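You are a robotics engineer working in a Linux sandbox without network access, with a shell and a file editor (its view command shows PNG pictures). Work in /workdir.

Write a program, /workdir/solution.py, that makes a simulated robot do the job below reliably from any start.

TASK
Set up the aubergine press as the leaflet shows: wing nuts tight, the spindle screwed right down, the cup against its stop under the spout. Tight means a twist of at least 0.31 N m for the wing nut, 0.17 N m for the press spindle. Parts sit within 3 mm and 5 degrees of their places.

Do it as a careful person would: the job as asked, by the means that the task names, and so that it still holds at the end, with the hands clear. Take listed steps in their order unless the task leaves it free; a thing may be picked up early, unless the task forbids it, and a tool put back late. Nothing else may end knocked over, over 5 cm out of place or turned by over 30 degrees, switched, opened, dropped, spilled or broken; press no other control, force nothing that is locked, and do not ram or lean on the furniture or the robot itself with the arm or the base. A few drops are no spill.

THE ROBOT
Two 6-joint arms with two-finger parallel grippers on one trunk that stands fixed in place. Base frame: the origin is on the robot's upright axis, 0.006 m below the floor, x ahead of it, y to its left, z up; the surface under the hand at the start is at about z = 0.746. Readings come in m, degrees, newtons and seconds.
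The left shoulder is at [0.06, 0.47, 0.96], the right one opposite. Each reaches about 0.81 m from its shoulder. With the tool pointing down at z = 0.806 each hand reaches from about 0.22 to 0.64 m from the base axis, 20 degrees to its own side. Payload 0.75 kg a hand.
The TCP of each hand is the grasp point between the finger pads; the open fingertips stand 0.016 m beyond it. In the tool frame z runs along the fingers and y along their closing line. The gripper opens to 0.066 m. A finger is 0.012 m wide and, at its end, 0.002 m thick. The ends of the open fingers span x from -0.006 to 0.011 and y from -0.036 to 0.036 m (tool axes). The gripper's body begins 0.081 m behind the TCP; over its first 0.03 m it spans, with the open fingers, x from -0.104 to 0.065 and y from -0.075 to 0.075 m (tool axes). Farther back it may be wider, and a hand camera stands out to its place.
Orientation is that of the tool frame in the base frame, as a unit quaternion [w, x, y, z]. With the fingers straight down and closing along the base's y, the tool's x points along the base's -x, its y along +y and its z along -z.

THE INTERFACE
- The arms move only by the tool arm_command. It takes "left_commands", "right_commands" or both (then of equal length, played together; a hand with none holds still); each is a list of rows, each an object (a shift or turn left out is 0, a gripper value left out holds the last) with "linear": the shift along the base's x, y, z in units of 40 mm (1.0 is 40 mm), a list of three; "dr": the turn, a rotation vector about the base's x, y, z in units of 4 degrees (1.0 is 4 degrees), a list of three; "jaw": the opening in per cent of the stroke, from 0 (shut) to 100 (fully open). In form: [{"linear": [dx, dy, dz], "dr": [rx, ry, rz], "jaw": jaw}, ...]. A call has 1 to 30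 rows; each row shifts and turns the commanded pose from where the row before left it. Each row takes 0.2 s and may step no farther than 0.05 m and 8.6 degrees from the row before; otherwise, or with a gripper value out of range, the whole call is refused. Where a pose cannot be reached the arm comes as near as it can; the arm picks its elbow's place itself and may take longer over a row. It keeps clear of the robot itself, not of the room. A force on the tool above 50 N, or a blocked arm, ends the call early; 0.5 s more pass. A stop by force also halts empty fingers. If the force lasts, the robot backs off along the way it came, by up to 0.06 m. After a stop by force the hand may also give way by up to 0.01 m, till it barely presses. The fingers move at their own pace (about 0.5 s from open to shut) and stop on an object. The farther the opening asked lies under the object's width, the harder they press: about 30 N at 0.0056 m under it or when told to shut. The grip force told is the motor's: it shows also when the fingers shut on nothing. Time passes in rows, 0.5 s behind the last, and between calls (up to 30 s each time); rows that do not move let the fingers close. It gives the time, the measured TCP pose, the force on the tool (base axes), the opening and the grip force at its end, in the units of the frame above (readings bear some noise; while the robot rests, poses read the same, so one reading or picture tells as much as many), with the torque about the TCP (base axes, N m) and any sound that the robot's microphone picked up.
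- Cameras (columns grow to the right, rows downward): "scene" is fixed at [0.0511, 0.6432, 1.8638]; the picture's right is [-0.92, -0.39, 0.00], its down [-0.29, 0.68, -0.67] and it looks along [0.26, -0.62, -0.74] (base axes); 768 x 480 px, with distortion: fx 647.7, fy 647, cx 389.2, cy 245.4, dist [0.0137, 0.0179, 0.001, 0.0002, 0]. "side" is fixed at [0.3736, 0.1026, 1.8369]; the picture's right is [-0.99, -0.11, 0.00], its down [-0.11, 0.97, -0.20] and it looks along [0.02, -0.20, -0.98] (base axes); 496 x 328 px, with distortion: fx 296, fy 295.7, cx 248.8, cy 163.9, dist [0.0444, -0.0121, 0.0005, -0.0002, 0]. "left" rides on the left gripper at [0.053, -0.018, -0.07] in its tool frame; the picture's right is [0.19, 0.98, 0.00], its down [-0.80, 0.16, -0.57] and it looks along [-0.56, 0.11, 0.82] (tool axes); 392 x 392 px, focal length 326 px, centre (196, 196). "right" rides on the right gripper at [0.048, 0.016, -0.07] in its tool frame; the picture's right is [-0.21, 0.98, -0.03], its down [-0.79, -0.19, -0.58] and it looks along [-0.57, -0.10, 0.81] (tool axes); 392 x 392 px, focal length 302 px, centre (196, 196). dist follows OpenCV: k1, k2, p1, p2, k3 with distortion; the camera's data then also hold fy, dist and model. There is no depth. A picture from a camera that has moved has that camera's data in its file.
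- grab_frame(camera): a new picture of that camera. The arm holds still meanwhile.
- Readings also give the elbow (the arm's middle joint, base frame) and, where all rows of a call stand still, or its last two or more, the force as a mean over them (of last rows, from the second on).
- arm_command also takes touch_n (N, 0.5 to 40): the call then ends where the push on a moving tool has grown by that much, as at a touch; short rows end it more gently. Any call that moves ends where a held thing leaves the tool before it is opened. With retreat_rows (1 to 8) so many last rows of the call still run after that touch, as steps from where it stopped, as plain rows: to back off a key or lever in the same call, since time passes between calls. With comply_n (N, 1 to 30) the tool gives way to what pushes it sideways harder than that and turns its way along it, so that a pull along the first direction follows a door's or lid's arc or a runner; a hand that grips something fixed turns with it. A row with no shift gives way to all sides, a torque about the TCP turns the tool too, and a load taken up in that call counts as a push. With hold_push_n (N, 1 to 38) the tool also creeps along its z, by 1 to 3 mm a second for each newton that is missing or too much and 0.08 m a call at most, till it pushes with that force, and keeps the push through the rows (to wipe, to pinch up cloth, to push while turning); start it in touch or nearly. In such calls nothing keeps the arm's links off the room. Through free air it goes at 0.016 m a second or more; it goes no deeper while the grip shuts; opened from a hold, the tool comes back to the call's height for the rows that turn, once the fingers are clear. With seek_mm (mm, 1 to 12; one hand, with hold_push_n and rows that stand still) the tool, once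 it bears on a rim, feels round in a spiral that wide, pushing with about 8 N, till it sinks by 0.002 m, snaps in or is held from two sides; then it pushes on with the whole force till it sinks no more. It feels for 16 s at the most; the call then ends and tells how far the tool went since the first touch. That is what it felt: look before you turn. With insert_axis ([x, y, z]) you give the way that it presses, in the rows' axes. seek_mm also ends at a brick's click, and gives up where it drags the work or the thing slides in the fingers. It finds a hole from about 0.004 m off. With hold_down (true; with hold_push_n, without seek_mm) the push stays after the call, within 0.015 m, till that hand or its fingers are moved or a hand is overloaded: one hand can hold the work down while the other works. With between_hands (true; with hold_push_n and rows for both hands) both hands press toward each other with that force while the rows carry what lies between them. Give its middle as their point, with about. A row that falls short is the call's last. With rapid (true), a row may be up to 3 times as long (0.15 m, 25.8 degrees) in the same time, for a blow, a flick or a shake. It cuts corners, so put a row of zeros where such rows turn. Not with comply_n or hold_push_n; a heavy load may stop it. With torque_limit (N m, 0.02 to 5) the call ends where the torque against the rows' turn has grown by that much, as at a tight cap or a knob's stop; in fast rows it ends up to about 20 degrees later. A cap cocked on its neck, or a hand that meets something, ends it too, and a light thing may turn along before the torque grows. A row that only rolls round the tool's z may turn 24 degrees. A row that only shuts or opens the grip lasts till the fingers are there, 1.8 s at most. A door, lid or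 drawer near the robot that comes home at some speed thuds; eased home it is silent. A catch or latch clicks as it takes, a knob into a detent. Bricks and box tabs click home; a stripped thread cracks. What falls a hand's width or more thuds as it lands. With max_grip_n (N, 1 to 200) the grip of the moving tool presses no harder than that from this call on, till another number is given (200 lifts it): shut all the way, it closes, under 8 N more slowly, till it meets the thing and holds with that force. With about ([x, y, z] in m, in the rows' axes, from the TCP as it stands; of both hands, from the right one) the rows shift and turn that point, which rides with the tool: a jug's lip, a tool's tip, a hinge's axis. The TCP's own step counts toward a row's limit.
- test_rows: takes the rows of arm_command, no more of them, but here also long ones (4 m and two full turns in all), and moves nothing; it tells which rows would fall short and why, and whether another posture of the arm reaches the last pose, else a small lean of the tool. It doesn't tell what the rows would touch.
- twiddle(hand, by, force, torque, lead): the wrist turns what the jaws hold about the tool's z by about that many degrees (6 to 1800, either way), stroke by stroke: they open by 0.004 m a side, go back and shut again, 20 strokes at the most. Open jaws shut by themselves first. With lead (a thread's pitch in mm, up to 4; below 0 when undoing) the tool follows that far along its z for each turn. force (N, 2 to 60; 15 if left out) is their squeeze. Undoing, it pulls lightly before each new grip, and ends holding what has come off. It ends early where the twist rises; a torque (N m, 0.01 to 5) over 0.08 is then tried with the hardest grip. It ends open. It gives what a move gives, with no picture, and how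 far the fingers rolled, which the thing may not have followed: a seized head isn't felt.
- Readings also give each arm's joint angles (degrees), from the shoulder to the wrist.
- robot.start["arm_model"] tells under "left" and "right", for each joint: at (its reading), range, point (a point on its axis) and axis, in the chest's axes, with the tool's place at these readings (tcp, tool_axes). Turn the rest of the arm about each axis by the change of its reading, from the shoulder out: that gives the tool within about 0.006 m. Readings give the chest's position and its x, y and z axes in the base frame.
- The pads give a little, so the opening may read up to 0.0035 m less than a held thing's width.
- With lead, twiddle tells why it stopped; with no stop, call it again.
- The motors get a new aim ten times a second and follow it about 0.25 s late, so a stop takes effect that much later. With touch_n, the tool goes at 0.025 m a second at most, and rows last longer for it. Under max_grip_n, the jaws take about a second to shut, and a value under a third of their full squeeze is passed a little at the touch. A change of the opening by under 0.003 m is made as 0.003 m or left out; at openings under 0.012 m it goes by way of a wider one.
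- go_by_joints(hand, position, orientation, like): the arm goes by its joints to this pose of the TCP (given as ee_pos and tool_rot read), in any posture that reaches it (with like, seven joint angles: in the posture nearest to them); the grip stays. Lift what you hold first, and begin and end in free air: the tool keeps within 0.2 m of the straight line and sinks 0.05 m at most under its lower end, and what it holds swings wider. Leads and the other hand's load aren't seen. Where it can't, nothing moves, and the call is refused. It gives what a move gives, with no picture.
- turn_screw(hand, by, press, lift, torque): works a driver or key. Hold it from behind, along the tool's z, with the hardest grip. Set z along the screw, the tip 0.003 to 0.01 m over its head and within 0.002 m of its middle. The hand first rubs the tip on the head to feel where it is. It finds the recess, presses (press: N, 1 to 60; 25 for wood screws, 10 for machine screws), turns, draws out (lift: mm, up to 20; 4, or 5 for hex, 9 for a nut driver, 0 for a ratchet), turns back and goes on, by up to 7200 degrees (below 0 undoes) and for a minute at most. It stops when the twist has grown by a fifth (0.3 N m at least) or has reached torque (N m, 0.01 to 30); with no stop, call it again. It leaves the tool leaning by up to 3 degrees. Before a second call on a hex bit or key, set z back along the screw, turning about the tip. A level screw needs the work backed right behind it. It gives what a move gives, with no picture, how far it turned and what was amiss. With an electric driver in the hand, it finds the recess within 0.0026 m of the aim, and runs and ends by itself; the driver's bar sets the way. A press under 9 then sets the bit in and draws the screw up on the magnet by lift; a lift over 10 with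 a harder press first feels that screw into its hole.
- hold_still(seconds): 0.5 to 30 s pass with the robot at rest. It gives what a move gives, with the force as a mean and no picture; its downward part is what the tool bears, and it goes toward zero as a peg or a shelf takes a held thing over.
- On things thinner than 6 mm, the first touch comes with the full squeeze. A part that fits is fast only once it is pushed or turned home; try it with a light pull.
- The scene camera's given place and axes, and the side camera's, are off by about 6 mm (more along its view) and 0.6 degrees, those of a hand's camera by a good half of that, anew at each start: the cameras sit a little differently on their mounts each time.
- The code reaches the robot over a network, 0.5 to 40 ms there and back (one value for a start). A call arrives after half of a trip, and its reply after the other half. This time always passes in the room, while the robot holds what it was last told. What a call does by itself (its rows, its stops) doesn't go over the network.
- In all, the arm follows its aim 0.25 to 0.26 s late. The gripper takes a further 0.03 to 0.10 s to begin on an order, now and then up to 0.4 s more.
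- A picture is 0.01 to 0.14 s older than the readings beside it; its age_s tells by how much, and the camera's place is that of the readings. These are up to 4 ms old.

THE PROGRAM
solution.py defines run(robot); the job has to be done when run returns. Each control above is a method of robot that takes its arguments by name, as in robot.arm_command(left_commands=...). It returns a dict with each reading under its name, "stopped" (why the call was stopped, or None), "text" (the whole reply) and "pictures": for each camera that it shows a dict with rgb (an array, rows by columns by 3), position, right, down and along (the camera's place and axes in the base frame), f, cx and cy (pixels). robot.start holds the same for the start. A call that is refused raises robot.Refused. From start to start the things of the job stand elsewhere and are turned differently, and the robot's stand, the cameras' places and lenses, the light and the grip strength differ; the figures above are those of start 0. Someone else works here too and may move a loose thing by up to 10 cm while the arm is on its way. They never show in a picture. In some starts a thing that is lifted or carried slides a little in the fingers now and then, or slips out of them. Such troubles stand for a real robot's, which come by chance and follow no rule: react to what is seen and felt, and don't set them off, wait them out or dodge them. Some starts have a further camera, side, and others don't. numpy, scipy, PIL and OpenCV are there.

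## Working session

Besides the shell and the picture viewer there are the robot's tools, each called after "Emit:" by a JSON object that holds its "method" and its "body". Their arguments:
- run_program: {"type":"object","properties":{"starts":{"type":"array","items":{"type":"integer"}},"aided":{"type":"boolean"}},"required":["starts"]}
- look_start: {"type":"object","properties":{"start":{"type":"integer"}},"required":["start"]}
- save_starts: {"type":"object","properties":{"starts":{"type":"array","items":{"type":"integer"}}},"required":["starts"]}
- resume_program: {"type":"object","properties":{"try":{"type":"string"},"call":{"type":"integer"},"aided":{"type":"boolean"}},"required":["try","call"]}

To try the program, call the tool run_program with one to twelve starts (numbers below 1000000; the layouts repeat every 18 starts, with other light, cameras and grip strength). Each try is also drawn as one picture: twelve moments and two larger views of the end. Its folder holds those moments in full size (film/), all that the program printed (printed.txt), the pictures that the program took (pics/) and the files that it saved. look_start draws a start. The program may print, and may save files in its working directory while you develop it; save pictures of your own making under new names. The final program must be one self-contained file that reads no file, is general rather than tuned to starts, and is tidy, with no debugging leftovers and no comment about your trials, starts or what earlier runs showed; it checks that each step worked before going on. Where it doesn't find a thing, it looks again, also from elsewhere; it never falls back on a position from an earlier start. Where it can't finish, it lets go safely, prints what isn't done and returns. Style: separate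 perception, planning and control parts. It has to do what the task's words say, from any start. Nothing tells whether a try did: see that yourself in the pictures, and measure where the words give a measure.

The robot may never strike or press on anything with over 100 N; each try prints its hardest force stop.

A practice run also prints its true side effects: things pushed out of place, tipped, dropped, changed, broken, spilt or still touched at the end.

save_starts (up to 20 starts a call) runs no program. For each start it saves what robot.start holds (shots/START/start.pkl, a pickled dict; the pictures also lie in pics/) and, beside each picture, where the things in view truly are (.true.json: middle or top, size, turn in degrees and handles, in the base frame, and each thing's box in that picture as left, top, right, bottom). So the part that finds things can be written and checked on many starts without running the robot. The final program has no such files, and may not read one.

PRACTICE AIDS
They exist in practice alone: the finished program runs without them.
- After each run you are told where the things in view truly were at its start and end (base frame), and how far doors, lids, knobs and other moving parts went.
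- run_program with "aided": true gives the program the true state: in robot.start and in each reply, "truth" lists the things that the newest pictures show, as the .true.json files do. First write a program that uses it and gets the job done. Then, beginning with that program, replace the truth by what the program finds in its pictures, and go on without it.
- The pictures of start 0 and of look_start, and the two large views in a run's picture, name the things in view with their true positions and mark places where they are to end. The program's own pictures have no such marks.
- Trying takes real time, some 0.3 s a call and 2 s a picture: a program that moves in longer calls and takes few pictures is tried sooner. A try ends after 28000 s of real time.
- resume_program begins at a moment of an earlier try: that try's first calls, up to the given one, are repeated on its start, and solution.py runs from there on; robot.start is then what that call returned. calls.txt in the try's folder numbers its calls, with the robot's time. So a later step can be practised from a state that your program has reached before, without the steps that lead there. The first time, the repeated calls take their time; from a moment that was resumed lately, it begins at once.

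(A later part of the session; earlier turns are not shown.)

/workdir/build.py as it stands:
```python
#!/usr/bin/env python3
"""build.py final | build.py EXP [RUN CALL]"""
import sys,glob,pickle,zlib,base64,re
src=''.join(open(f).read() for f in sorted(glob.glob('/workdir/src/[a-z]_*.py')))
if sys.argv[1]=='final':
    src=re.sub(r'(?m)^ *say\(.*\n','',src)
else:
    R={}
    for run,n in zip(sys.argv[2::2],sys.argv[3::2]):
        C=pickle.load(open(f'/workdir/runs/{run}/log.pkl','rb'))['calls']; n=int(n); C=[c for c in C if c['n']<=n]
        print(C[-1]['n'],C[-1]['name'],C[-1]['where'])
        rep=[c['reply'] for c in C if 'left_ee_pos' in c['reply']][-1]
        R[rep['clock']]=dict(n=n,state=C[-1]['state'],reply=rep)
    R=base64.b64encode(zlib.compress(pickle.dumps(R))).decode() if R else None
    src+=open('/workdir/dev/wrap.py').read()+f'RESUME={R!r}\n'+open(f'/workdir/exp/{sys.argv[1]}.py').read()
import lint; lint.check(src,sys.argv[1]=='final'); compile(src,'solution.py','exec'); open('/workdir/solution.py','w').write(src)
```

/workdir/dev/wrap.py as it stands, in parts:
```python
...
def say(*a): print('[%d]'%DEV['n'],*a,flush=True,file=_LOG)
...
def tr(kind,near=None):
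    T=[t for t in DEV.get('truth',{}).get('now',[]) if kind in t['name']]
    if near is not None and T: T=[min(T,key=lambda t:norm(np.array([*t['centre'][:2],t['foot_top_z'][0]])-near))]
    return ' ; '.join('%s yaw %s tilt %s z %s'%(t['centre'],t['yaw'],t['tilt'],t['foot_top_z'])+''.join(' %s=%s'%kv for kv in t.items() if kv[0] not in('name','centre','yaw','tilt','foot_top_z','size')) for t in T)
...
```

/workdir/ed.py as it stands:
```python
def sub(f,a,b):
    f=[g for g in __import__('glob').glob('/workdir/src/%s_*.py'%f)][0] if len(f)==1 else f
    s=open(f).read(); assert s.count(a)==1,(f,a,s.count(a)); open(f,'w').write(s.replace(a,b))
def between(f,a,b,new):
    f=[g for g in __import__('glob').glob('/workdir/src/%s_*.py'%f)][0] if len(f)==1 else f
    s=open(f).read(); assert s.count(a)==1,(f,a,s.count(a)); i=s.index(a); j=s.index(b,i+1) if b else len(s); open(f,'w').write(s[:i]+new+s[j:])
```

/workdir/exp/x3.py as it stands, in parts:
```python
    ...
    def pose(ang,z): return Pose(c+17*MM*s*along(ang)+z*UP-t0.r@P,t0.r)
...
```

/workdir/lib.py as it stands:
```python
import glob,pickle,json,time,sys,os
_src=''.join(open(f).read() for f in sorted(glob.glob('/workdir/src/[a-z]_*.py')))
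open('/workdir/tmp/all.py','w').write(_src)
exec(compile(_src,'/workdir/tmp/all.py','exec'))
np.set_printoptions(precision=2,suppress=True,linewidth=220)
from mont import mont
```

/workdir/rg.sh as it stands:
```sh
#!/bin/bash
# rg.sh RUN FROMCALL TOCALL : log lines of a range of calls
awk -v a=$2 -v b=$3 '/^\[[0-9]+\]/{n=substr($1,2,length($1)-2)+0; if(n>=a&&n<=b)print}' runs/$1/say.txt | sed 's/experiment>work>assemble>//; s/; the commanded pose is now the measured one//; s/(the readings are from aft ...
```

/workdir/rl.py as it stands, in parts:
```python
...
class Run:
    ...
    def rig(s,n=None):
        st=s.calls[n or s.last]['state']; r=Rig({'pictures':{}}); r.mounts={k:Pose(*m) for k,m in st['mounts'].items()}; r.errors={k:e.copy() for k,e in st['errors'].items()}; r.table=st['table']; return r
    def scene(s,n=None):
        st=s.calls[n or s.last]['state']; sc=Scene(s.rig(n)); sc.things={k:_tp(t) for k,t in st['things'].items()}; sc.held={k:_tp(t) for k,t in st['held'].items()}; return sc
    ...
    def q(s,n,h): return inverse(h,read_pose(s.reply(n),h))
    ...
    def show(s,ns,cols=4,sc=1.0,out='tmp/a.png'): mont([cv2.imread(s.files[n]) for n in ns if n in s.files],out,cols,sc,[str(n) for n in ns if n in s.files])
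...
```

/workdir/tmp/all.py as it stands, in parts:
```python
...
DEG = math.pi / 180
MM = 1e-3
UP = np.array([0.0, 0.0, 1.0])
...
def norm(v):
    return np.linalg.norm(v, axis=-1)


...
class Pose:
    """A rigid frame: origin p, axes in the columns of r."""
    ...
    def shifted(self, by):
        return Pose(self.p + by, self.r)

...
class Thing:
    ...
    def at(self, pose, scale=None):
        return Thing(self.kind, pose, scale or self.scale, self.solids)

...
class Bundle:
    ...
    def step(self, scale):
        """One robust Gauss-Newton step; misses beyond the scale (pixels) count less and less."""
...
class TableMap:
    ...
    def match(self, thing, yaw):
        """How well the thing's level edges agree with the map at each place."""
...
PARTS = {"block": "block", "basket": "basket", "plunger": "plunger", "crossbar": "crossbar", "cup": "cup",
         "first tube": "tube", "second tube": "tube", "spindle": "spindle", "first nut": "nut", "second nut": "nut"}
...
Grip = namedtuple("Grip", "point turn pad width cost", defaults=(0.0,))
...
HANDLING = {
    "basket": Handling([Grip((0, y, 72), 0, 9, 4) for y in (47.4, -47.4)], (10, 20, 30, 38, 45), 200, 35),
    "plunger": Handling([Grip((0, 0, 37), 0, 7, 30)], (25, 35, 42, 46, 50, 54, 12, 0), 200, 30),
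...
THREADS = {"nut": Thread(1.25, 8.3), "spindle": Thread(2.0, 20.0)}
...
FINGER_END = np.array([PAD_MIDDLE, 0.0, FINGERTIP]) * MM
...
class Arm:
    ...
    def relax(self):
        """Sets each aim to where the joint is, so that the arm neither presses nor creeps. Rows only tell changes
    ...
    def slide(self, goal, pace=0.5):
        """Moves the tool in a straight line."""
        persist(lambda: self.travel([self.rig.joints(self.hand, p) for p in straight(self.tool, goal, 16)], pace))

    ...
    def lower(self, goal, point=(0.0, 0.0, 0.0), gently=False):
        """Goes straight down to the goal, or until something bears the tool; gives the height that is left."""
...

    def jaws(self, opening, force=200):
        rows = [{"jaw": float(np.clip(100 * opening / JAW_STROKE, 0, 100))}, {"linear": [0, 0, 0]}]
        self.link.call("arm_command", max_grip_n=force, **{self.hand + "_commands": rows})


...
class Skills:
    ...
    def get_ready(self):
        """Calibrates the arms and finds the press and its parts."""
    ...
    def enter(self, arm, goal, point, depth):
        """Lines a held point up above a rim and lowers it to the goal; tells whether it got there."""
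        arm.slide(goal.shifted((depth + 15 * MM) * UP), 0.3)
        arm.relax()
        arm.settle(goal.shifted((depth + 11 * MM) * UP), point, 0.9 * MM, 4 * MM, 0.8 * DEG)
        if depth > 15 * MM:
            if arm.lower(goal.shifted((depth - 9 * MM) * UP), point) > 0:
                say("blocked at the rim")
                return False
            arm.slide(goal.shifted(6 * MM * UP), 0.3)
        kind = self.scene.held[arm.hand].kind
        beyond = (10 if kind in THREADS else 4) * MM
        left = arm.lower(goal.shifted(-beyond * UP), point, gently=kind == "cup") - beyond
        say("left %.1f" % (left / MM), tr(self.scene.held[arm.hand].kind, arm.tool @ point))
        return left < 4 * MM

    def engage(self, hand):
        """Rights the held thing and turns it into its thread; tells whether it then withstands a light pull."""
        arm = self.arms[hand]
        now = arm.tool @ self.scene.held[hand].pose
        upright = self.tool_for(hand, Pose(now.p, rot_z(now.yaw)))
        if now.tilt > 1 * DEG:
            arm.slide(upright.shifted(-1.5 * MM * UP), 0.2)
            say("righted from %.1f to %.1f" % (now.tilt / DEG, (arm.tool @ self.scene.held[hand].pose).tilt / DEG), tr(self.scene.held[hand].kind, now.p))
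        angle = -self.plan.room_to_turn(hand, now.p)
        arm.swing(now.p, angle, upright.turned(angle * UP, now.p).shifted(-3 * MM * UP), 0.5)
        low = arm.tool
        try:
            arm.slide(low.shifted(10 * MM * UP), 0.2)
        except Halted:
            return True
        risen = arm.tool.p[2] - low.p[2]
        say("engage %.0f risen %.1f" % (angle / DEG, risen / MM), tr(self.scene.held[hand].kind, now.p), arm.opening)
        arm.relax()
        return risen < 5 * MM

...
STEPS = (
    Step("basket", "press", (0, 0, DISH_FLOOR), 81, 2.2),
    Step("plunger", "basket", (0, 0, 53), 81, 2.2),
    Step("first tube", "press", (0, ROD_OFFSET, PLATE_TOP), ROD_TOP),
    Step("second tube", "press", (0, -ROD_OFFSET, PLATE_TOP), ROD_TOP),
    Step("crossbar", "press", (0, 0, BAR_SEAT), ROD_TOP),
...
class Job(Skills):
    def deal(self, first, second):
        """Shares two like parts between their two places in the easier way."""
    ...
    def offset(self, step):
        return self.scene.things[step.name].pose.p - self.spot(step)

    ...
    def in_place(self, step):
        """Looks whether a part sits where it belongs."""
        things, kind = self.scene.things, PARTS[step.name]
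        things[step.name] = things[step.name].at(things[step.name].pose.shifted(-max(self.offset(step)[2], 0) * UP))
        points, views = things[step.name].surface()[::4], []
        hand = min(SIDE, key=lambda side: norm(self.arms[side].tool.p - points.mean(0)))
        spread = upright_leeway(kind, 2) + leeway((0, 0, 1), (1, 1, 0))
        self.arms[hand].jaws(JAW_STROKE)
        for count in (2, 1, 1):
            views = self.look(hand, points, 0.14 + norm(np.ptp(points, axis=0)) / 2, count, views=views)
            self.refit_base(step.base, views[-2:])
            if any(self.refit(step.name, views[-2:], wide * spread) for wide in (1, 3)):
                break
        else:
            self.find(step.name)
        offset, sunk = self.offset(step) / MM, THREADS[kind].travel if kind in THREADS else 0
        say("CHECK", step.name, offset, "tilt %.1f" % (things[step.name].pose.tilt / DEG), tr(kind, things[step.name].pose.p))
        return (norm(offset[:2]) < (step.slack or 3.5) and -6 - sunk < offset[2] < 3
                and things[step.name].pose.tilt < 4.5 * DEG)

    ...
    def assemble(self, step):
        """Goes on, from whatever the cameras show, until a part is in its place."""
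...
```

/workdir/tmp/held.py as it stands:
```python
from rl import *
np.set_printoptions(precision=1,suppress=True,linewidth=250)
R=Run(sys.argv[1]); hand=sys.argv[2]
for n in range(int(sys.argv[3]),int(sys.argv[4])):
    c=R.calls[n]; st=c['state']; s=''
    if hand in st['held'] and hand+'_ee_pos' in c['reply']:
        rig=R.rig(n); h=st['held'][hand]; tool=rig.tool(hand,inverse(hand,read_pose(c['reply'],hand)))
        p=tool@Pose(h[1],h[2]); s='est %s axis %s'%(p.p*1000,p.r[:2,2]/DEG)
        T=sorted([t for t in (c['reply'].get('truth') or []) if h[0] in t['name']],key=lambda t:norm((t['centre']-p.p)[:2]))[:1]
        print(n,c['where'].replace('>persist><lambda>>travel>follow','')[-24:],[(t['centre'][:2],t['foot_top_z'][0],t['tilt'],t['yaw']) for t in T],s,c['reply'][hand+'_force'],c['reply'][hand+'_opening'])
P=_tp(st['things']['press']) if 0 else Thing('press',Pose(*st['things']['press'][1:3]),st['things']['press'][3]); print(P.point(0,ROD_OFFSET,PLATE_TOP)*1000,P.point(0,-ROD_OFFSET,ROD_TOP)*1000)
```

```bash
cd /workdir && ./py tmp/held.py 030_start40 right 128 240 | grep -v "look>move\|park>move" | cut -c1-170; ./rg.sh 030_start40 128 215 | grep "fit#.*basket" | cut -c1-150; grep -h "for [34]\.[0-9]" runs/0{29,30}*/say.txt | awk '{printf("%s ",$3)}'
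```

```text
128 le>bring>take>grasp>jaws [([0.31, -0.066], 0.742, 0, -147.0)] est [310.7 -61.6 741.2] axis [-0.  0.] [-5.6, -5.7, 5.7] 0.0021
129 e>bring>hoist>lift>slide [([0.32, -0.067], 0.737, 13, -148.0)] est [310.9 -62.  775.2] axis [ 0.1 -0.1] [-0.9, -1.4, -9.7] 0.0016
131 semble>bring>insert>move [([0.506, -0.077], 0.844, 18, 141.0)] est [502.7 -61.1 889.1] axis [0.7 0.6] [-17.6, -15.0, -10.0] 0.0018
132 semble>bring>insert>move [([0.564, -0.11], 0.81, 13, 109.0)] est [ 575.5 -101.   845.5] axis [0.4 0.2] [-21.9, -18.7, -3.0] 0.0018
133 emble>bring>insert>relax [([0.564, -0.11], 0.81, 13, 109.0)] est [ 575.1 -101.1  845.4] axis [0.5 0.2] [1.2, 0.3, -1.4] 0.0018
142 bring>insert>enter>slide [([0.568, -0.107], 0.812, 13, 104.0)] est [ 577.1 -101.2  837.4] axis [-0.   0.2] [21.0, 15.8, -0.2] 0.0018
143 bring>insert>enter>relax [([0.568, -0.107], 0.812, 13, 103.0)] est [ 576.8 -101.6  837.2] axis [0.1 0.3] [-3.1, -2.9, -4.7] 0.0018
144 nsert>enter>settle>nudge [([0.568, -0.107], 0.812, 13, 104.0)] est [ 578.1 -100.8  837. ] axis [-0.2  0.2] [-16.6, -14.2, 1.4] 0.0018
145 nsert>enter>settle>nudge [([0.568, -0.107], 0.812, 13, 104.0)] est [ 578.1 -100.8  837. ] axis [-0.2  0.2] [-6.9, -6.7, 4.2] 0.0018
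146 nsert>enter>settle>nudge [([0.569, -0.106], 0.812, 13, 103.0)] est [ 578.3 -100.2  836.9] axis [-0.3  0.1] [-10.6, -9.7, 3.9] 0.0018
147 nsert>enter>settle>nudge [([0.569, -0.106], 0.812, 13, 103.0)] est [ 578.1 -100.3  836.9] axis [-0.3  0.2] [-6.1, -6.0, 4.1] 0.0018
148 nsert>enter>settle>nudge [([0.568, -0.106], 0.812, 12, 103.0)] est [ 577.6 -100.6  836.4] axis [-0.3  0.3] [-11.7, -11.7, 2.6] 0.0018
149 nsert>enter>settle>nudge [([0.568, -0.105], 0.812, 12, 102.0)] est [577.1 -99.9 836.2] axis [-0.3  0.1] [-6.2, -7.0, -4.2] 0.0018
150 insert>enter>lower>nudge [([0.569, -0.104], 0.812, 11, 103.0)] est [577.5 -98.8 835.2] axis [-0.5  0.2] [3.3, 2.9, 8.0] 0.0018
151 insert>enter>lower>nudge [([0.569, -0.104], 0.812, 11, 103.0)] est [577.7 -98.7 835.1] axis [-0.5  0.1] [-3.5, -4.6, 7.1] 0.0018
152 insert>enter>lower>nudge [([0.572, -0.102], 0.813, 7, 102.0)] est [577.3 -99.7 828.7] axis [-0.2  0.5] [-3.5, -3.7, 4.9] 0.0016
153 insert>enter>lower>nudge [([0.572, -0.102], 0.813, 7, 102.0)] est [577.1 -99.5 828.5] axis [-0.2  0.5] [-18.4, -14.6, 5.8] 0.0016
154 insert>enter>lower>nudge [([0.576, -0.101], 0.813, 4, 102.0)] est [578.5 -99.8 823.8] axis [-0.3  0.8] [-3.4, -1.8, 7.3] 0.0016
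155 insert>enter>lower>nudge [([0.576, -0.101], 0.813, 3, 102.0)] est [578.8 -99.6 823.9] axis [-0.3  0.6] [-2.1, -1.9, 10.3] 0.0016
156 insert>enter>lower>nudge [([0.576, -0.101], 0.813, 3, 102.0)] est [579.  -99.9 823.4] axis [-0.5  0.9] [-6.9, -7.7, 10.2] 0.0016
157 insert>enter>lower>nudge [([0.576, -0.101], 0.813, 3, 102.0)] est [579.1 -99.9 823.3] axis [-0.5  0.9] [1.1, 0.1, 17.1] 0.0016
158 emble>bring>insert>relax [([0.576, -0.101], 0.813, 3, 102.0)] est [ 578.  -100.6  822.7] axis [-0.4  1.2] [-5.5, -5.1, -1.9] 0.0016
159 emble>bring>insert>slide [([0.573, -0.112], 0.809, 12, 99.0)] est [ 575.2 -103.   838.3] axis [0.5 2. ] [-1.6, -0.9, -13.0] 0.0018
160 semble>bring>insert>move [([0.573, -0.11], 0.81, 11, 99.0)] est [ 575.1 -100.1  838.1] axis [0.6 0.6] [23.4, 18.7, -3.2] 0.0018
161 emble>bring>insert>relax [([0.573, -0.11], 0.81, 11, 99.0)] est [ 574.7 -100.6  837.8] axis [0.7 0.6] [-4.2, -3.4, -4.7] 0.0018
170 bring>insert>enter>slide [([0.575, -0.106], 0.814, 7, 98.0)] est [ 574.4 -101.   828.5] axis [0.8 0.7] [21.3, 16.4, -5.8] 0.0018
171 bring>insert>enter>relax [([0.574, -0.106], 0.814, 7, 98.0)] est [ 573.2 -101.4  827.9] axis [1.  0.9] [-6.0, -4.9, -5.2] 0.0021
172 nsert>enter>settle>nudge [([0.574, -0.106], 0.813, 7, 98.0)] est [ 574.  -100.7  828.1] axis [0.9 0.6] [6.3, 4.4, -7.6] 0.0018
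173 nsert>enter>settle>nudge [([0.575, -0.106], 0.813, 7, 98.0)] est [ 574.3 -100.9  828.2] axis [0.9 0.6] [4.2, 3.1, -8.6] 0.0018
174 nsert>enter>settle>nudge [([0.578, -0.104], 0.816, 6, 98.0)] est [577.7 -99.4 830.3] axis [0.3 0. ] [14.7, 12.2, -7.2] 0.0021
175 insert>enter>lower>nudge [([0.578, -0.104], 0.814, 6, 98.0)] est [577.8 -98.6 827.4] axis [ 0.4 -0.1] [-10.0, -9.1, 0.3] 0.0021
176 insert>enter>lower>nudge [([0.578, -0.104], 0.814, 6, 98.0)] est [577.7 -98.7 827.1] axis [ 0.4 -0.1] [-6.1, -4.7, 4.1] 0.0021
177 insert>enter>lower>nudge [([0.579, -0.102], 0.813, 5, 98.0)] est [578.9 -98.1 825.7] axis [ 0.3 -0.2] [3.1, 2.6, 7.1] 0.0018
178 insert>enter>lower>nudge [([0.58, -0.102], 0.813, 4, 98.0)] est [578.  -98.9 823.5] axis [0.3 0.5] [-14.7, -10.1, 3.2] 0.0018
179 insert>enter>lower>nudge [([0.58, -0.102], 0.813, 4, 98.0)] est [578.3 -98.7 823.3] axis [0.3 0.4] [-14.5, -9.8, 3.8] 0.0018
180 insert>enter>lower>nudge [([0.58, -0.102], 0.813, 4, 98.0)] est [578.7 -98.5 823.4] axis [0.2 0.3] [-0.5, 0.6, 13.9] 0.0018
181 emble>bring>insert>relax [([0.58, -0.102], 0.813, 3, 98.0)] est [578.2 -99.  823.1] axis [0.3 0.4] [-5.4, -4.4, -1.2] 0.0018
182 emble>bring>insert>slide [([0.578, -0.106], 0.822, 6, 98.0)] est [ 575.2 -101.2  837.2] axis [1.3 1.2] [-1.9, -2.0, -14.4] 0.0018
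183 semble>bring>insert>move [([0.577, -0.108], 0.823, 6, 97.0)] est [ 575.1 -102.2  837.9] axis [0.7 0.8] [22.3, 16.2, -4.1] 0.0018
184 emble>bring>insert>relax [([0.577, -0.108], 0.822, 6, 97.0)] est [ 575.2 -102.2  838. ] axis [0.7 0.8] [1.1, -0.1, -2.5] 0.0018
193 bring>insert>enter>slide [([0.573, -0.106], 0.813, 6, 101.0)] est [ 574.  -101.   828.4] axis [1.  0.9] [17.3, 13.1, -6.7] 0.0018
194 bring>insert>enter>relax [([0.573, -0.106], 0.812, 7, 101.0)] est [ 573.3 -101.5  827.5] axis [1.1 1. ] [1.6, 0.7, -3.4] 0.0018
195 nsert>enter>settle>nudge [([0.576, -0.105], 0.814, 6, 101.0)] est [ 576.9 -100.1  829.5] axis [0.5 0.5] [16.1, 12.3, -5.0] 0.0018
196 nsert>enter>settle>nudge [([0.576, -0.105], 0.815, 6, 101.0)] est [577.  -99.5 829.6] axis [0.4 0.5] [17.1, 11.2, -6.9] 0.0018
197 insert>enter>lower>nudge [([0.576, -0.103], 0.812, 6, 101.0)] est [577.3 -98.1 826.5] axis [0.4 0.3] [2.7, 2.9, 2.6] 0.0018
198 insert>enter>lower>nudge [([0.577, -0.102], 0.813, 4, 101.0)] est [577.  -98.9 823.4] axis [0.6 0.4] [0.8, 0.4, 2.5] 0.0018
199 insert>enter>lower>nudge [([0.577, -0.102], 0.814, 3, 101.0)] est [577.1 -99.1 821.7] axis [0.9 0.1] [-1.4, -0.4, 3.6] 0.0016
200 insert>enter>lower>nudge [([0.579, -0.101], 0.814, 2, 101.0)] est [578.  -98.4 820.2] axis [ 0.8 -0. ] [1.4, 1.2, 5.4] 0.0016
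201 insert>enter>lower>nudge [([0.579, -0.101], 0.814, 2, 101.0)] est [578.1 -98.5 820. ] axis [0.8 0. ] [-2.2, 0.1, 3.9] 0.0016
202 insert>enter>lower>nudge [([0.579, -0.101], 0.814, 2, 101.0)] est [578.5 -99.2 819.6] axis [0.8 0.1] [-4.9, -3.1, 6.2] 0.0016
203 insert>enter>lower>nudge [([0.579, -0.102], 0.814, 2, 101.0)] est [ 578.  -100.1  818.6] axis [0.9 0.4] [-9.9, -8.9, 8.6] 0.0016
204 insert>enter>lower>nudge [([0.579, -0.102], 0.814, 2, 101.0)] est [578.2 -99.9 818.8] axis [0.9 0.3] [-12.2, -9.7, 9.1] 0.0016
205 emble>bring>insert>relax [([0.579, -0.102], 0.814, 1, 101.0)] est [ 578.1 -100.2  818.5] axis [0.7 0.5] [-4.2, -2.6, 0.3] 0.0016
206 emble>bring>insert>slide [([0.576, -0.107], 0.821, 7, 101.0)] est [ 575.2 -102.4  836.9] axis [1.8 1.2] [-1.5, -1.3, -13.3] 0.0018
207 semble>bring>insert>move [([0.574, -0.107], 0.822, 7, 101.0)] est [ 574.2 -101.4  837.9] axis [0.8 0.9] [21.5, 14.1, -4.0] 0.0018
208 emble>bring>insert>relax [([0.574, -0.107], 0.822, 7, 101.0)] est [ 574.8 -101.5  838. ] axis [0.7 0.9] [1.4, 1.0, -3.5] 0.0018
217 bring>insert>enter>slide [([0.572, -0.106], 0.818, 6, 102.0)] est [ 574.2 -101.1  828.5] axis [0.9 1.1] [17.7, 12.8, -6.2] 0.0021
218 bring>insert>enter>relax [([0.571, -0.107], 0.816, 6, 102.0)] est [ 573.6 -101.6  828. ] axis [0.9 1.1] [-1.4, -0.9, -4.9] 0.0023
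219 nsert>enter>settle>nudge [([0.573, -0.105], 0.818, 6, 102.0)] est [575.9 -99.4 829.4] axis [0.4 0.6] [18.5, 13.2, -4.0] 0.0023
220 nsert>enter>settle>nudge [([0.573, -0.106], 0.817, 6, 102.0)] est [575.6 -99.9 828.9] axis [0.5 0.4] [18.9, 14.6, -6.2] 0.0023
221 nsert>enter>settle>nudge [([0.574, -0.106], 0.819, 6, 102.0)] est [ 576.  -100.   830.5] axis [0.4 0.4] [15.3, 10.3, -8.9] 0.0023
222 nsert>enter>settle>nudge [([0.574, -0.106], 0.82, 6, 102.0)] est [576.2 -99.5 831.7] axis [0.3 0.3] [12.3, 8.7, -9.4] 0.0023
223 nsert>enter>settle>nudge [([0.573, -0.107], 0.82, 6, 102.0)] est [575.4 -99.9 831.9] axis [0.5 0.3] [11.0, 6.4, -10.1] 0.0023
224 nsert>enter>settle>nudge [([0.575, -0.106], 0.822, 6, 102.0)] est [578.4 -99.3 833.8] axis [-0.1  0.1] [9.6, 8.1, -1.0] 0.0023
225 insert>enter>lower>nudge [([0.574, -0.106], 0.817, 7, 102.0)] est [576.8 -99.  830.4] axis [0.4 0.1] [-6.6, -5.5, -2.5] 0.0023
226 insert>enter>lower>nudge [([0.575, -0.105], 0.814, 7, 102.0)] est [577.5 -98.8 826.5] axis [0.3 0.3] [2.3, 1.5, 2.5] 0.0023
227 insert>enter>lower>nudge [([0.575, -0.106], 0.812, 7, 102.0)] est [577.9 -99.4 825. ] axis [0.3 0.2] [4.3, 2.2, 3.3] 0.0023
228 insert>enter>lower>nudge [([0.575, -0.105], 0.812, 6, 102.0)] est [577.  -98.2 823.3] axis [ 0.6 -0. ] [-7.1, -5.5, -1.2] 0.0023
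229 insert>enter>lower>nudge [([0.576, -0.106], 0.812, 5, 102.0)] est [ 578.5 -100.5  822. ] axis [0.5 0.2] [-2.0, -1.8, 1.9] 0.0023
230 insert>enter>lower>nudge [([0.575, -0.104], 0.812, 5, 101.0)] est [576.6 -98.8 821.2] axis [0.8 0. ] [-8.3, -5.1, -1.0] 0.0021
231 insert>enter>lower>nudge [([0.577, -0.102], 0.814, 2, 102.0)] est [577.9 -98.8 816.8] axis [0.6 0.4] [-2.4, -0.9, 1.9] 0.0018
232 insert>enter>lower>nudge [([0.577, -0.101], 0.814, 2, 102.0)] est [577.7 -98.7 816.1] axis [0.7 0.5] [-5.7, -2.7, 0.8] 0.0018
233 insert>enter>lower>nudge [([0.577, -0.101], 0.814, 1, 102.0)] est [577.4 -98.9 814.2] axis [0.8 0.5] [-10.2, -5.9, 4.4] 0.0016
234 insert>enter>lower>nudge [([0.577, -0.101], 0.814, 1, 102.0)] est [577.4 -98.9 814.2] axis [0.8 0.5] [-7.3, -4.7, 6.2] 0.0016
235 insert>enter>lower>nudge [([0.577, -0.101], 0.814, 1, 102.0)] est [577.5 -98.9 814.2] axis [1.  0.4] [-21.2, -13.6, 6.3] 0.0016
236 ring>centre>settle>nudge [([0.577, -0.101], 0.814, 1, 102.0)] est [576.7 -99.2 814.4] axis [1.  0.7] [-3.1, -1.9, -11.9] 0.0016
237 ring>centre>settle>nudge [([0.577, -0.101], 0.814, 1, 102.0)] est [576.4 -99.3 814.6] axis [1.2 0.7] [-3.8, -1.2, -12.2] 0.0016
238 ring>centre>settle>nudge [([0.578, -0.102], 0.814, 1, 101.0)] est [577.4 -99.5 815.2] axis [1.4 0.2] [-5.2, -4.4, -6.8] 0.0016
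[591.7  -9.7 757.7] [ 562.9 -188.3  936.4]
[130] fit#91 basket right [130] q0.33 n29 d [-1.71 0.18 -1.34] [5.04 0.17 0.06]
[141] fit#93 basket right [134, 136, 139] q0.50 n93 d [4.24 0.76 5.23] [ 7.37 -3.93 -7.32]
[169] fit#95 basket right [162, 164, 167] q0.51 n103 d [1.7 2.47 1.24] [ 7.94 -1.56 -5.74]
[192] fit#97 basket right [185, 187, 190] q0.64 n111 d [ 0.35 -1.25 3.27] [3.46 0.66 1.24]
2.0 2.8 2.4 2.7 3.0 3.5 2.4 2.2 2.2 2.7 3.1 3.4 2.6 2.5 1.7 1.8 2.1 1.7 2.0 2.9 2.2 2.6 2.9 3.6 2.5 2.7 1.6 0.0 2.6 
```

```bash
cd /workdir && cat > tmp/bt.py <<'E'
from rl import *
np.set_printoptions(precision=1,suppress=True,linewidth=250)
for run in sorted(os.listdir('runs')):
    if not re.match(sys.argv[1],run) or not os.path.exists(f'runs/{run}/log.pkl'): continue
    R=Run(run); seq=[]
    for n in sorted(R.calls)[:400]:
        c=R.calls[n]; st=c['state']
        hs=[h for h,t in st['held'].items() if t[0]=='basket']
        if hs and hs[0]+'_ee_pos' in c['reply']:
            hand=hs[0]; T=[t for t in (c['reply'].get('truth') or []) if 'basket' in t['name']]
            if not T: continue
            tool=R.rig(n).tool(hand,R.q(n,hand)); h=st['held'][hand]; p=tool@Pose(h[1],h[2])
            if not seq or n>seq[-1][-1][0]+6: seq.append([])
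            seq[-1].append((n,T[0]['tilt'],c['reply'][hand+'_opening']*1000,c['reply'][hand+'_gripper_force'],(T[0]['foot_top_z'][1]-(tool@FINGER_END)[2])*1000,180-tool.tilt/DEG,np.sign(h[1][1]),h[3],hand))
    for s in seq: print(run,s[0][0],s[0][8],'open %.1f F %.0f depth %.0f lean %.0f side %d scale %.2f'%s[0][2:8],'tilts',[x[1] for x in s[:7]],'max',max(x[1] for x in s))
E
sed -i '1a import re' tmp/bt.py; ./py tmp/bt.py '0(22|29|30)'; ./py - <<'E'
from rl import *
R=Run('030_start40'); R.show([73,130,134,136,139,162,164,167],4,1.0)
E
```

```text
022_start18 77 right open 2.5 F 33 depth 18 lean 38 side -1 scale 1.00 tilts [0, 2, 5, 5, 5, 2, 3] max 5
022_start18 109 right open 2.5 F 34 depth 14 lean 37 side -1 scale 1.00 tilts [1, 5, 5, 6, 7, 7, 7] max 7
022_start18 144 right open 3.4 F 33 depth 13 lean 28 side -1 scale 1.00 tilts [0, 7, 8, 7, 8, 8, 9] max 9
022_start18 195 right open 3.1 F 33 depth 18 lean 30 side -1 scale 1.00 tilts [0, 4, 9, 9, 9, 5, 5] max 9
022_start18 226 right open 3.4 F 33 depth 17 lean 29 side -1 scale 1.00 tilts [0, 7, 11, 11, 11, 11, 11] max 12
022_start21 74 right open 3.4 F 33 depth 16 lean 38 side -1 scale 1.00 tilts [0, 2, 1, 1, 1, 1, 1] max 2
022_start21 125 right open 3.4 F 33 depth 15 lean 38 side -1 scale 1.00 tilts [0, 1, 3, 3, 3, 0, 1] max 3
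022_start21 168 left open 3.1 F 32 depth 18 lean 10 side -1 scale 1.00 tilts [0, 3, 3, 0, 0, 1, 1] max 3
022_start21 209 right open 2.2 F 32 depth 18 lean 20 side -1 scale 1.00 tilts [0, 4, 4, 4, 4, 0, 1] max 4
022_start21 257 right open 1.9 F 32 depth 16 lean 20 side -1 scale 1.00 tilts [0, 3, 2, 2, 2, 2, 3] max 3
022_start22 84 left open 3.1 F 33 depth 18 lean 10 side -1 scale 0.99 tilts [0, 3, 3, 3, 3, 1, 2] max 3
022_start22 116 left open 2.3 F 33 depth 17 lean 7 side -1 scale 0.99 tilts [0, 4, 3, 3, 3, 4, 4] max 4
022_start22 163 left open 3.1 F 33 depth 20 lean 10 side -1 scale 0.99 tilts [0, 3, 3, 3, 3, 1, 1] max 3
022_start22 192 left open 3.1 F 33 depth 17 lean 6 side -1 scale 0.99 tilts [0, 3, 3, 3, 3, 1, 2] max 3
022_start22 233 left open 3.1 F 33 depth 19 lean 10 side -1 scale 0.99 tilts [0, 3, 3, 1, 1, 1, 1] max 3
022_start22 274 right open 3.1 F 32 depth 16 lean 30 side -1 scale 0.99 tilts [0, 3, 2, 3, 4, 4, 4] max 4
022_start24 71 left open 3.8 F 33 depth 14 lean 45 side -1 scale 1.00 tilts [0, 2, 2, 1, 1, 1, 2] max 2
022_start26 72 left open 2.2 F 33 depth 19 lean 10 side 1 scale 0.93 tilts [0, 0, 2, 2, 2, 2, 2] max 2
022_start26 113 right open 2.9 F 33 depth 16 lean 30 side 1 scale 0.93 tilts [1, 1, 1, 2, 2, 2, 2] max 2
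022_start28 71 left open 3.9 F 33 depth 14 lean 45 side -1 scale 0.93 tilts [0, 0, 0] max 0
022_start28 99 left open 3.9 F 33 depth 14 lean 45 side -1 scale 0.93 tilts [0, 1, 1, 5, 6, 6, 5] max 6
022_start34 71 right open 3.1 F 32 depth 17 lean 30 side 1 scale 1.00 tilts [0, 2, 3, 3, 3, 1, 2] max 3
022_start34 101 right open 2.5 F 33 depth 16 lean 30 side 1 scale 1.00 tilts [0, 2, 4, 4, 4, 2, 3] max 4
022_start34 145 right open 2.5 F 33 depth 18 lean 30 side 1 scale 1.00 tilts [0, 3, 3, 3, 3, 1, 1] max 3
022_start34 175 right open 2.5 F 33 depth 17 lean 28 side 1 scale 1.00 tilts [0, 5, 5, 5, 5, 2, 2] max 5
022_start34 224 right open 3.1 F 33 depth 16 lean 30 side 1 scale 1.00 tilts [0, 8, 8, 8, 9, 9, 6] max 9
022_start35 72 left open 2.6 F 32 depth 13 lean 45 side -1 scale 0.97 tilts [0, 1, 1, 1, 2, 2, 2] max 2
029_start18 71 left open 2.0 F 33 depth 19 lean 19 side 1 scale 1.00 tilts [0, 2, 1, 2, 2, 2, 2] max 2
029_start18 110 right open 2.8 F 34 depth 18 lean 10 side 1 scale 1.00 tilts [0, 2, 2, 2, 2, 2, 2] max 2
029_start19 70 left open 2.4 F 33 depth 16 lean 38 side 1 scale 0.94 tilts [0, 1, 0, 0, 0, 0, 0] max 2
029_start20 72 left open 2.7 F 33 depth 19 lean 45 side -1 scale 1.00 tilts [1, 1, 1, 1, 1, 1, 1] max 1
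029_start23 71 left open 3.0 F 33 depth 19 lean 10 side 1 scale 1.00 tilts [0, 1, 1, 1, 1, 1, 1] max 1
029_start23 112 right open 3.5 F 33 depth 18 lean 38 side 1 scale 1.00 tilts [0, 1, 1, 1, 2, 2, 2] max 2
029_start25 72 left open 2.4 F 33 depth 18 lean 10 side -1 scale 0.91 tilts [0, 1, 0, 2, 2, 2, 2] max 2
029_start25 114 right open 2.2 F 33 depth 20 lean 20 side -1 scale 0.91 tilts [0, 1, 0, 0, 1, 1, 1] max 2
029_start26 74 left open 2.2 F 33 depth 18 lean 10 side -1 scale 0.93 tilts [0, 0, 1, 0, 0, 0, 0] max 1
029_start26 120 right open 2.7 F 34 depth 16 lean 30 side -1 scale 0.93 tilts [0, 0, 2, 1, 2, 2, 2] max 2
029_start34 71 left open 3.1 F 33 depth 19 lean 10 side 1 scale 1.01 tilts [0, 2, 2, 1, 1, 1, 1] max 2
029_start34 123 right open 3.4 F 33 depth 17 lean 29 side 1 scale 1.01 tilts [0, 1, 2, 2, 3, 3, 3] max 3
029_start35 70 left open 2.6 F 33 depth 15 lean 45 side -1 scale 0.97 tilts [1, 0, 1, 2, 2, 2, 2] max 2
030_start39 72 left open 2.5 F 33 depth 18 lean 11 side 1 scale 1.00 tilts [0, 1, 0, 1, 1, 1, 1] max 1
030_start39 112 right open 1.7 F 33 depth 19 lean 20 side -1 scale 1.00 tilts [0, 1, 0, 1, 1, 1, 1] max 2
030_start40 71 left open 1.8 F 31 depth 19 lean 20 side 1 scale 0.99 tilts [0, 9, 6, 6, 6, 6, 6] max 9
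030_start40 128 right open 2.1 F 30 depth 18 lean 30 side 1 scale 0.99 tilts [0, 13, 18, 13, 13, 13, 13] max 18
030_start45 73 left open 1.7 F 33 depth 19 lean 20 side -1 scale 0.96 tilts [0, 2, 1, 1, 1, 1, 1] max 2
030_start45 115 right open 2.0 F 33 depth 18 lean 20 side -1 scale 0.96 tilts [0, 2, 1, 1, 1, 2, 2] max 2
030_start47 72 left open 2.9 F 32 depth 19 lean 10 side 1 scale 0.92 tilts [0, 1, 1, 1, 1, 1, 1] max 1
030_start47 114 right open 2.2 F 32 depth 16 lean 39 side -1 scale 0.92 tilts [0, 0, 4, 4, 4, 4, 4] max 4
030_start48 72 left open 2.6 F 33 depth 19 lean 10 side 1 scale 0.91 tilts [0, 1, 2, 2, 2, 2, 2] max 2
030_start48 114 right open 2.9 F 32 depth 16 lean 30 side -1 scale 0.91 tilts [0, 1, 0, 0, 0, 0, 0] max 1
030_start49 72 left open 3.6 F 31 depth 15 lean 45 side -1 scale 0.95 tilts [1, 3, 0, 0, 0, 0, 0] max 3
030_start50 73 left open 2.5 F 33 depth 18 lean 10 side -1 scale 0.95 tilts [0, 1, 1, 0, 0, 0, 0] max 1
030_start50 121 right open 2.7 F 33 depth 15 lean 30 side -1 scale 0.95 tilts [0, 7, 6, 2, 2, 2, 2] max 7
030_start51 71 left open 1.6 F 34 depth 17 lean 20 side -1 scale 0.95 tilts [0, 1, 4, 4, 4, 4, 4] max 4
030_start51 135 right open 2.6 F 32 depth 17 lean 30 side 1 scale 0.95 tilts [0, 2, 1, 2, 2, 2, 2] max 2
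```

View /workdir/tmp/a.png

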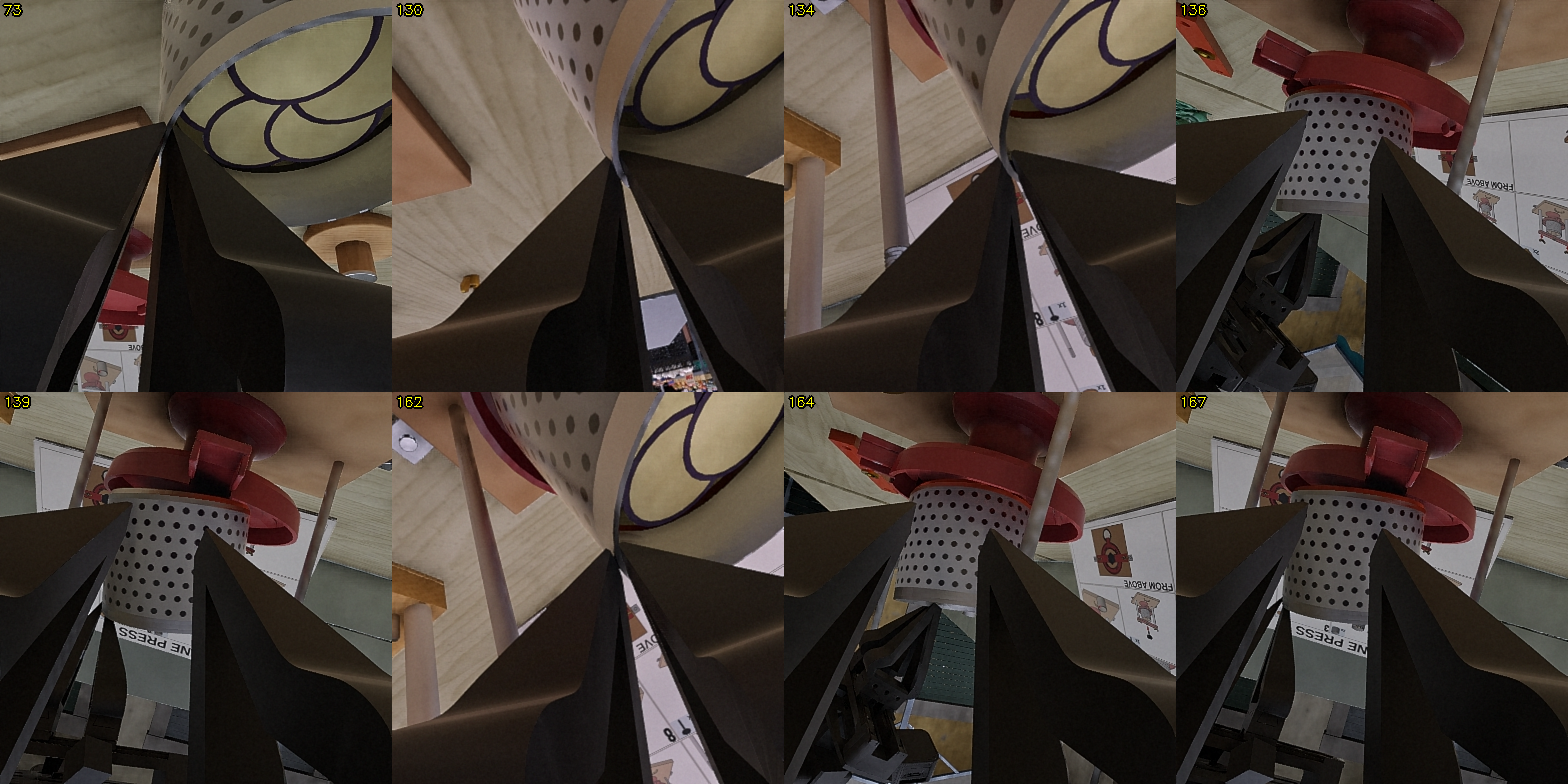

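```bash
cd /workdir && cat > tmp/e3.py <<'E'
from ed import *
sub('f','Grip((0, y, 72), 0, 9, 4)','Grip((0, y, 67), 0, 9, 4)')
sub('g','''    def jaws(self, opening, force=200):''','''    def feed(self, goal):
        """Goes down to the goal in short stretches, and eases off wherever the load binds on its guide."""
        for _ in range(10):
            height = self.tool.p[2] - goal.p[2]
            if height < 5 * MM:
                return
            stop = goal.shifted(max(height - 30 * MM, 0) * UP)
            self.slide(stop, 0.3)
            if norm(self.tool.p - stop.p) > 6 * MM:
                say("binds", (self.tool.p - stop.p) / MM)
                self.relax()
                self.slide(goal.shifted((self.tool.p[2] - goal.p[2]) * UP), 0.2)

    def jaws(self, opening, force=200):''')
between('h','''        if depth > 15 * MM:
            if arm.lower(''','''    def engage(self''','''        if depth > 15 * MM and arm.lower(goal.shifted((depth - 9 * MM) * UP), point) > 0:
            say("blocked at the rim")
            return False
        kind, on_rod = self.scene.held[arm.hand].kind, depth > 0.1  # from there a tube can only slide home
        beyond, left = (10 if kind in THREADS else 4) * MM, 0.0
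        with suppress(Halted if on_rod else ()):
            if depth > 15 * MM:
                arm.feed(goal.shifted(6 * MM * UP))
            left = arm.lower(goal.shifted(-beyond * UP), point, gently=kind == "cup") - beyond
        say("left %.1f" % (left / MM), tr(self.scene.held[arm.hand].kind, arm.tool @ point))
        return on_rod or left < (11 if kind == "basket" else 4) * MM  # the heavy basket may sag in the fingers

''')
sub('i','''        things[step.name] = things[step.name].at(things[step.name].pose.shifted(-max(self.offset(step)[2], 0) * UP))
''','''        drop = max(self.offset(step)[2], 0 if kind in THREADS else -math.inf)
        things[step.name] = things[step.name].at(things[step.name].pose.shifted(-drop * UP))
''')
E
./py tmp/e3.py; cat > exp/b1.py <<'E'
def experiment(j):
    j.get_ready()
    for s,f in zip(STEPS[:4],STEPS[1:]):
        say('=====',s.name)
        if PARTS[s.name]==PARTS[f.name]: j.deal(s,f)
        j.assemble(s); j.scene.loose.remove(s.name)
    print('DONE')
E
python3 build.py b1
```

```text
ATTR? {'pt', '_replace', 'detectAndCompute'}
```

Emit:
{"method": "run_program", "body": {"starts": [40,50,28,47], "aided": true}}

```text
start 40: the program ran to its end; ended at 704 s after 351 calls; force stops 0; side effects: none; picture: runs/031_start40/film.png
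truly, at the start (base frame, m): press basket middle [0.452, 0.128, 0.782], turned -129.0 degrees; wooden plunger middle [0.673, 0.119, 0.765], turned -112.0 degrees; spacer tube middle [0.623, -0.338, 0.852], turned 167.0 degrees; spacer tube middle [0.606, -0.385, 0.852], turned 152.0 degrees; crossbar middle [0.416, -0.405, 0.751], turned -81.0 degrees; drip cup middle [0.72, 0.219, 0.762], turned -99.0 degrees; wing nut middle [0.48, 0.242, 0.753], turned -101.0 degrees; wing nut middle [0.574, 0.221, 0.753], turned -95.0 degrees; press spindle middle [0.605, -0.487, 0.795], turned -155.0 degrees
truly, at the end (base frame, m): press basket middle [0.577, -0.103, 0.854], turned -89.0 degrees; wooden plunger middle [0.576, -0.102, 0.889], turned -162.0 degrees; spacer tube middle [0.563, -0.192, 0.836], turned 178.0 degrees; spacer tube middle [0.592, -0.013, 0.836], turned 71.0 degrees; crossbar middle [0.416, -0.405, 0.751], turned -81.0 degrees; drip cup middle [0.72, 0.219, 0.762], turned -99.0 degrees; wing nut middle [0.48, 0.242, 0.753], turned -101.0 degrees; wing nut middle [0.574, 0.221, 0.753], turned -95.0 degrees; press spindle middle [0.605, -0.487, 0.795], turned -155.0 degrees; peg block middle [0.608, -0.426, 0.769], turned -93.0 degrees; press leaflet middle [0.858, -0.173, 0.877], turned -92.0 degrees
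DONE

start 50: the program ran to its end; ended at 799 s after 403 calls; force stops 0; side effects: none; picture: runs/031_start50/film.png
truly, at the start (base frame, m): press basket middle [0.465, 0.197, 0.771], turned -139.0 degrees; wooden plunger middle [0.636, 0.17, 0.754], turned -124.0 degrees; spacer tube middle [0.548, -0.324, 0.839], turned 163.0 degrees; spacer tube middle [0.522, -0.364, 0.839], turned -27.0 degrees; crossbar middle [0.369, -0.275, 0.741], turned -98.0 degrees; drip cup middle [0.68, 0.279, 0.752], turned -124.0 degrees; wing nut middle [0.375, 0.243, 0.743], turned -70.0 degrees; wing nut middle [0.568, 0.201, 0.743], turned -76.0 degrees; press spindle middle [0.512, -0.431, 0.783], turned 139.0 degrees
truly, at the end (base frame, m): press basket middle [0.553, -0.032, 0.841], turned -174.0 degrees; wooden plunger middle [0.552, -0.032, 0.874], turned -109.0 degrees; spacer tube middle [0.547, -0.119, 0.823], turned 108.0 degrees; spacer tube middle [0.56, 0.053, 0.823], turned -83.0 degrees; crossbar middle [0.369, -0.275, 0.741], turned -98.0 degrees; drip cup middle [0.68, 0.279, 0.752], turned -124.0 degrees; wing nut middle [0.375, 0.243, 0.743], turned -70.0 degrees; wing nut middle [0.568, 0.201, 0.743], turned -76.0 degrees; press spindle middle [0.512, -0.431, 0.783], turned 139.0 degrees; peg block middle [0.532, -0.376, 0.758], turned -110.0 degrees; press leaflet middle [0.762, -0.171, 0.865], turned -95.0 degrees
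DONE

start 28: the program ran to its end; ended at 662 s after 332 calls; force stops 0; side effects: none; picture: runs/031_start28/film.png
truly, at the start (base frame, m): press basket middle [0.449, 0.197, 0.775], turned -118.0 degrees; wooden plunger middle [0.621, 0.241, 0.759], turned -88.0 degrees; spacer tube middle [0.552, -0.236, 0.841], turned 58.0 degrees; spacer tube middle [0.577, -0.255, 0.841], turned -81.0 degrees; crossbar middle [0.442, -0.301, 0.746], turned -97.0 degrees; drip cup middle [0.715, 0.271, 0.756], turned -59.0 degrees; wing nut middle [0.428, 0.324, 0.748], turned -102.0 degrees; wing nut middle [0.643, 0.345, 0.748], turned -124.0 degrees; press spindle middle [0.613, -0.332, 0.787], turned 8.0 degrees
truly, at the end (base frame, m): press basket middle [0.579, -0.006, 0.843], turned -38.0 degrees; wooden plunger middle [0.578, -0.005, 0.876], turned -59.0 degrees; spacer tube middle [0.581, 0.08, 0.826], turned 143.0 degrees; spacer tube middle [0.575, -0.089, 0.826], turned -59.0 degrees; crossbar middle [0.442, -0.301, 0.746], turned -97.0 degrees; drip cup middle [0.715, 0.271, 0.756], turned -59.0 degrees; wing nut middle [0.428, 0.324, 0.748], turned -102.0 degrees; wing nut middle [0.643, 0.345, 0.748], turned -124.0 degrees; press spindle middle [0.613, -0.332, 0.787], turned 8.0 degrees; peg block middle [0.591, -0.279, 0.763], turned -67.0 degrees; press leaflet middle [0.855, -0.11, 0.873], turned -104.0 degrees
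DONE

start 47: the program ran to its end; ended at 701 s after 360 calls; force stops 0; side effects: none; picture: runs/031_start47/film.png
truly, at the start (base frame, m): press basket middle [0.39, 0.181, 0.786], turned -95.0 degrees; wooden plunger middle [0.649, 0.132, 0.769], turned -65.0 degrees; spacer tube middle [0.641, -0.331, 0.851], turned 114.0 degrees; spacer tube middle [0.631, -0.385, 0.851], turned 49.0 degrees; crossbar middle [0.466, -0.331, 0.757], turned -93.0 degrees; drip cup middle [0.612, 0.276, 0.767], turned -36.0 degrees; wing nut middle [0.424, 0.326, 0.759], turned -91.0 degrees; wing nut middle [0.531, 0.258, 0.759], turned -76.0 degrees; press spindle middle [0.629, -0.435, 0.797], turned -68.0 degrees
truly, at the end (base frame, m): press basket middle [0.563, -0.057, 0.853], turned 141.0 degrees; wooden plunger middle [0.564, -0.057, 0.886], turned -47.0 degrees; spacer tube middle [0.564, -0.141, 0.836], turned 132.0 degrees; spacer tube middle [0.564, 0.027, 0.836], turned -140.0 degrees; crossbar middle [0.466, -0.331, 0.757], turned -93.0 degrees; drip cup middle [0.612, 0.276, 0.767], turned -36.0 degrees; wing nut middle [0.424, 0.326, 0.759], turned -91.0 degrees; wing nut middle [0.531, 0.258, 0.759], turned -76.0 degrees; press spindle middle [0.629, -0.435, 0.797], turned -68.0 degrees; peg block middle [0.638, -0.379, 0.773], turned -99.0 degrees; press leaflet middle [0.852, 0.03, 0.881], turned -93.0 degrees
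DONE
```

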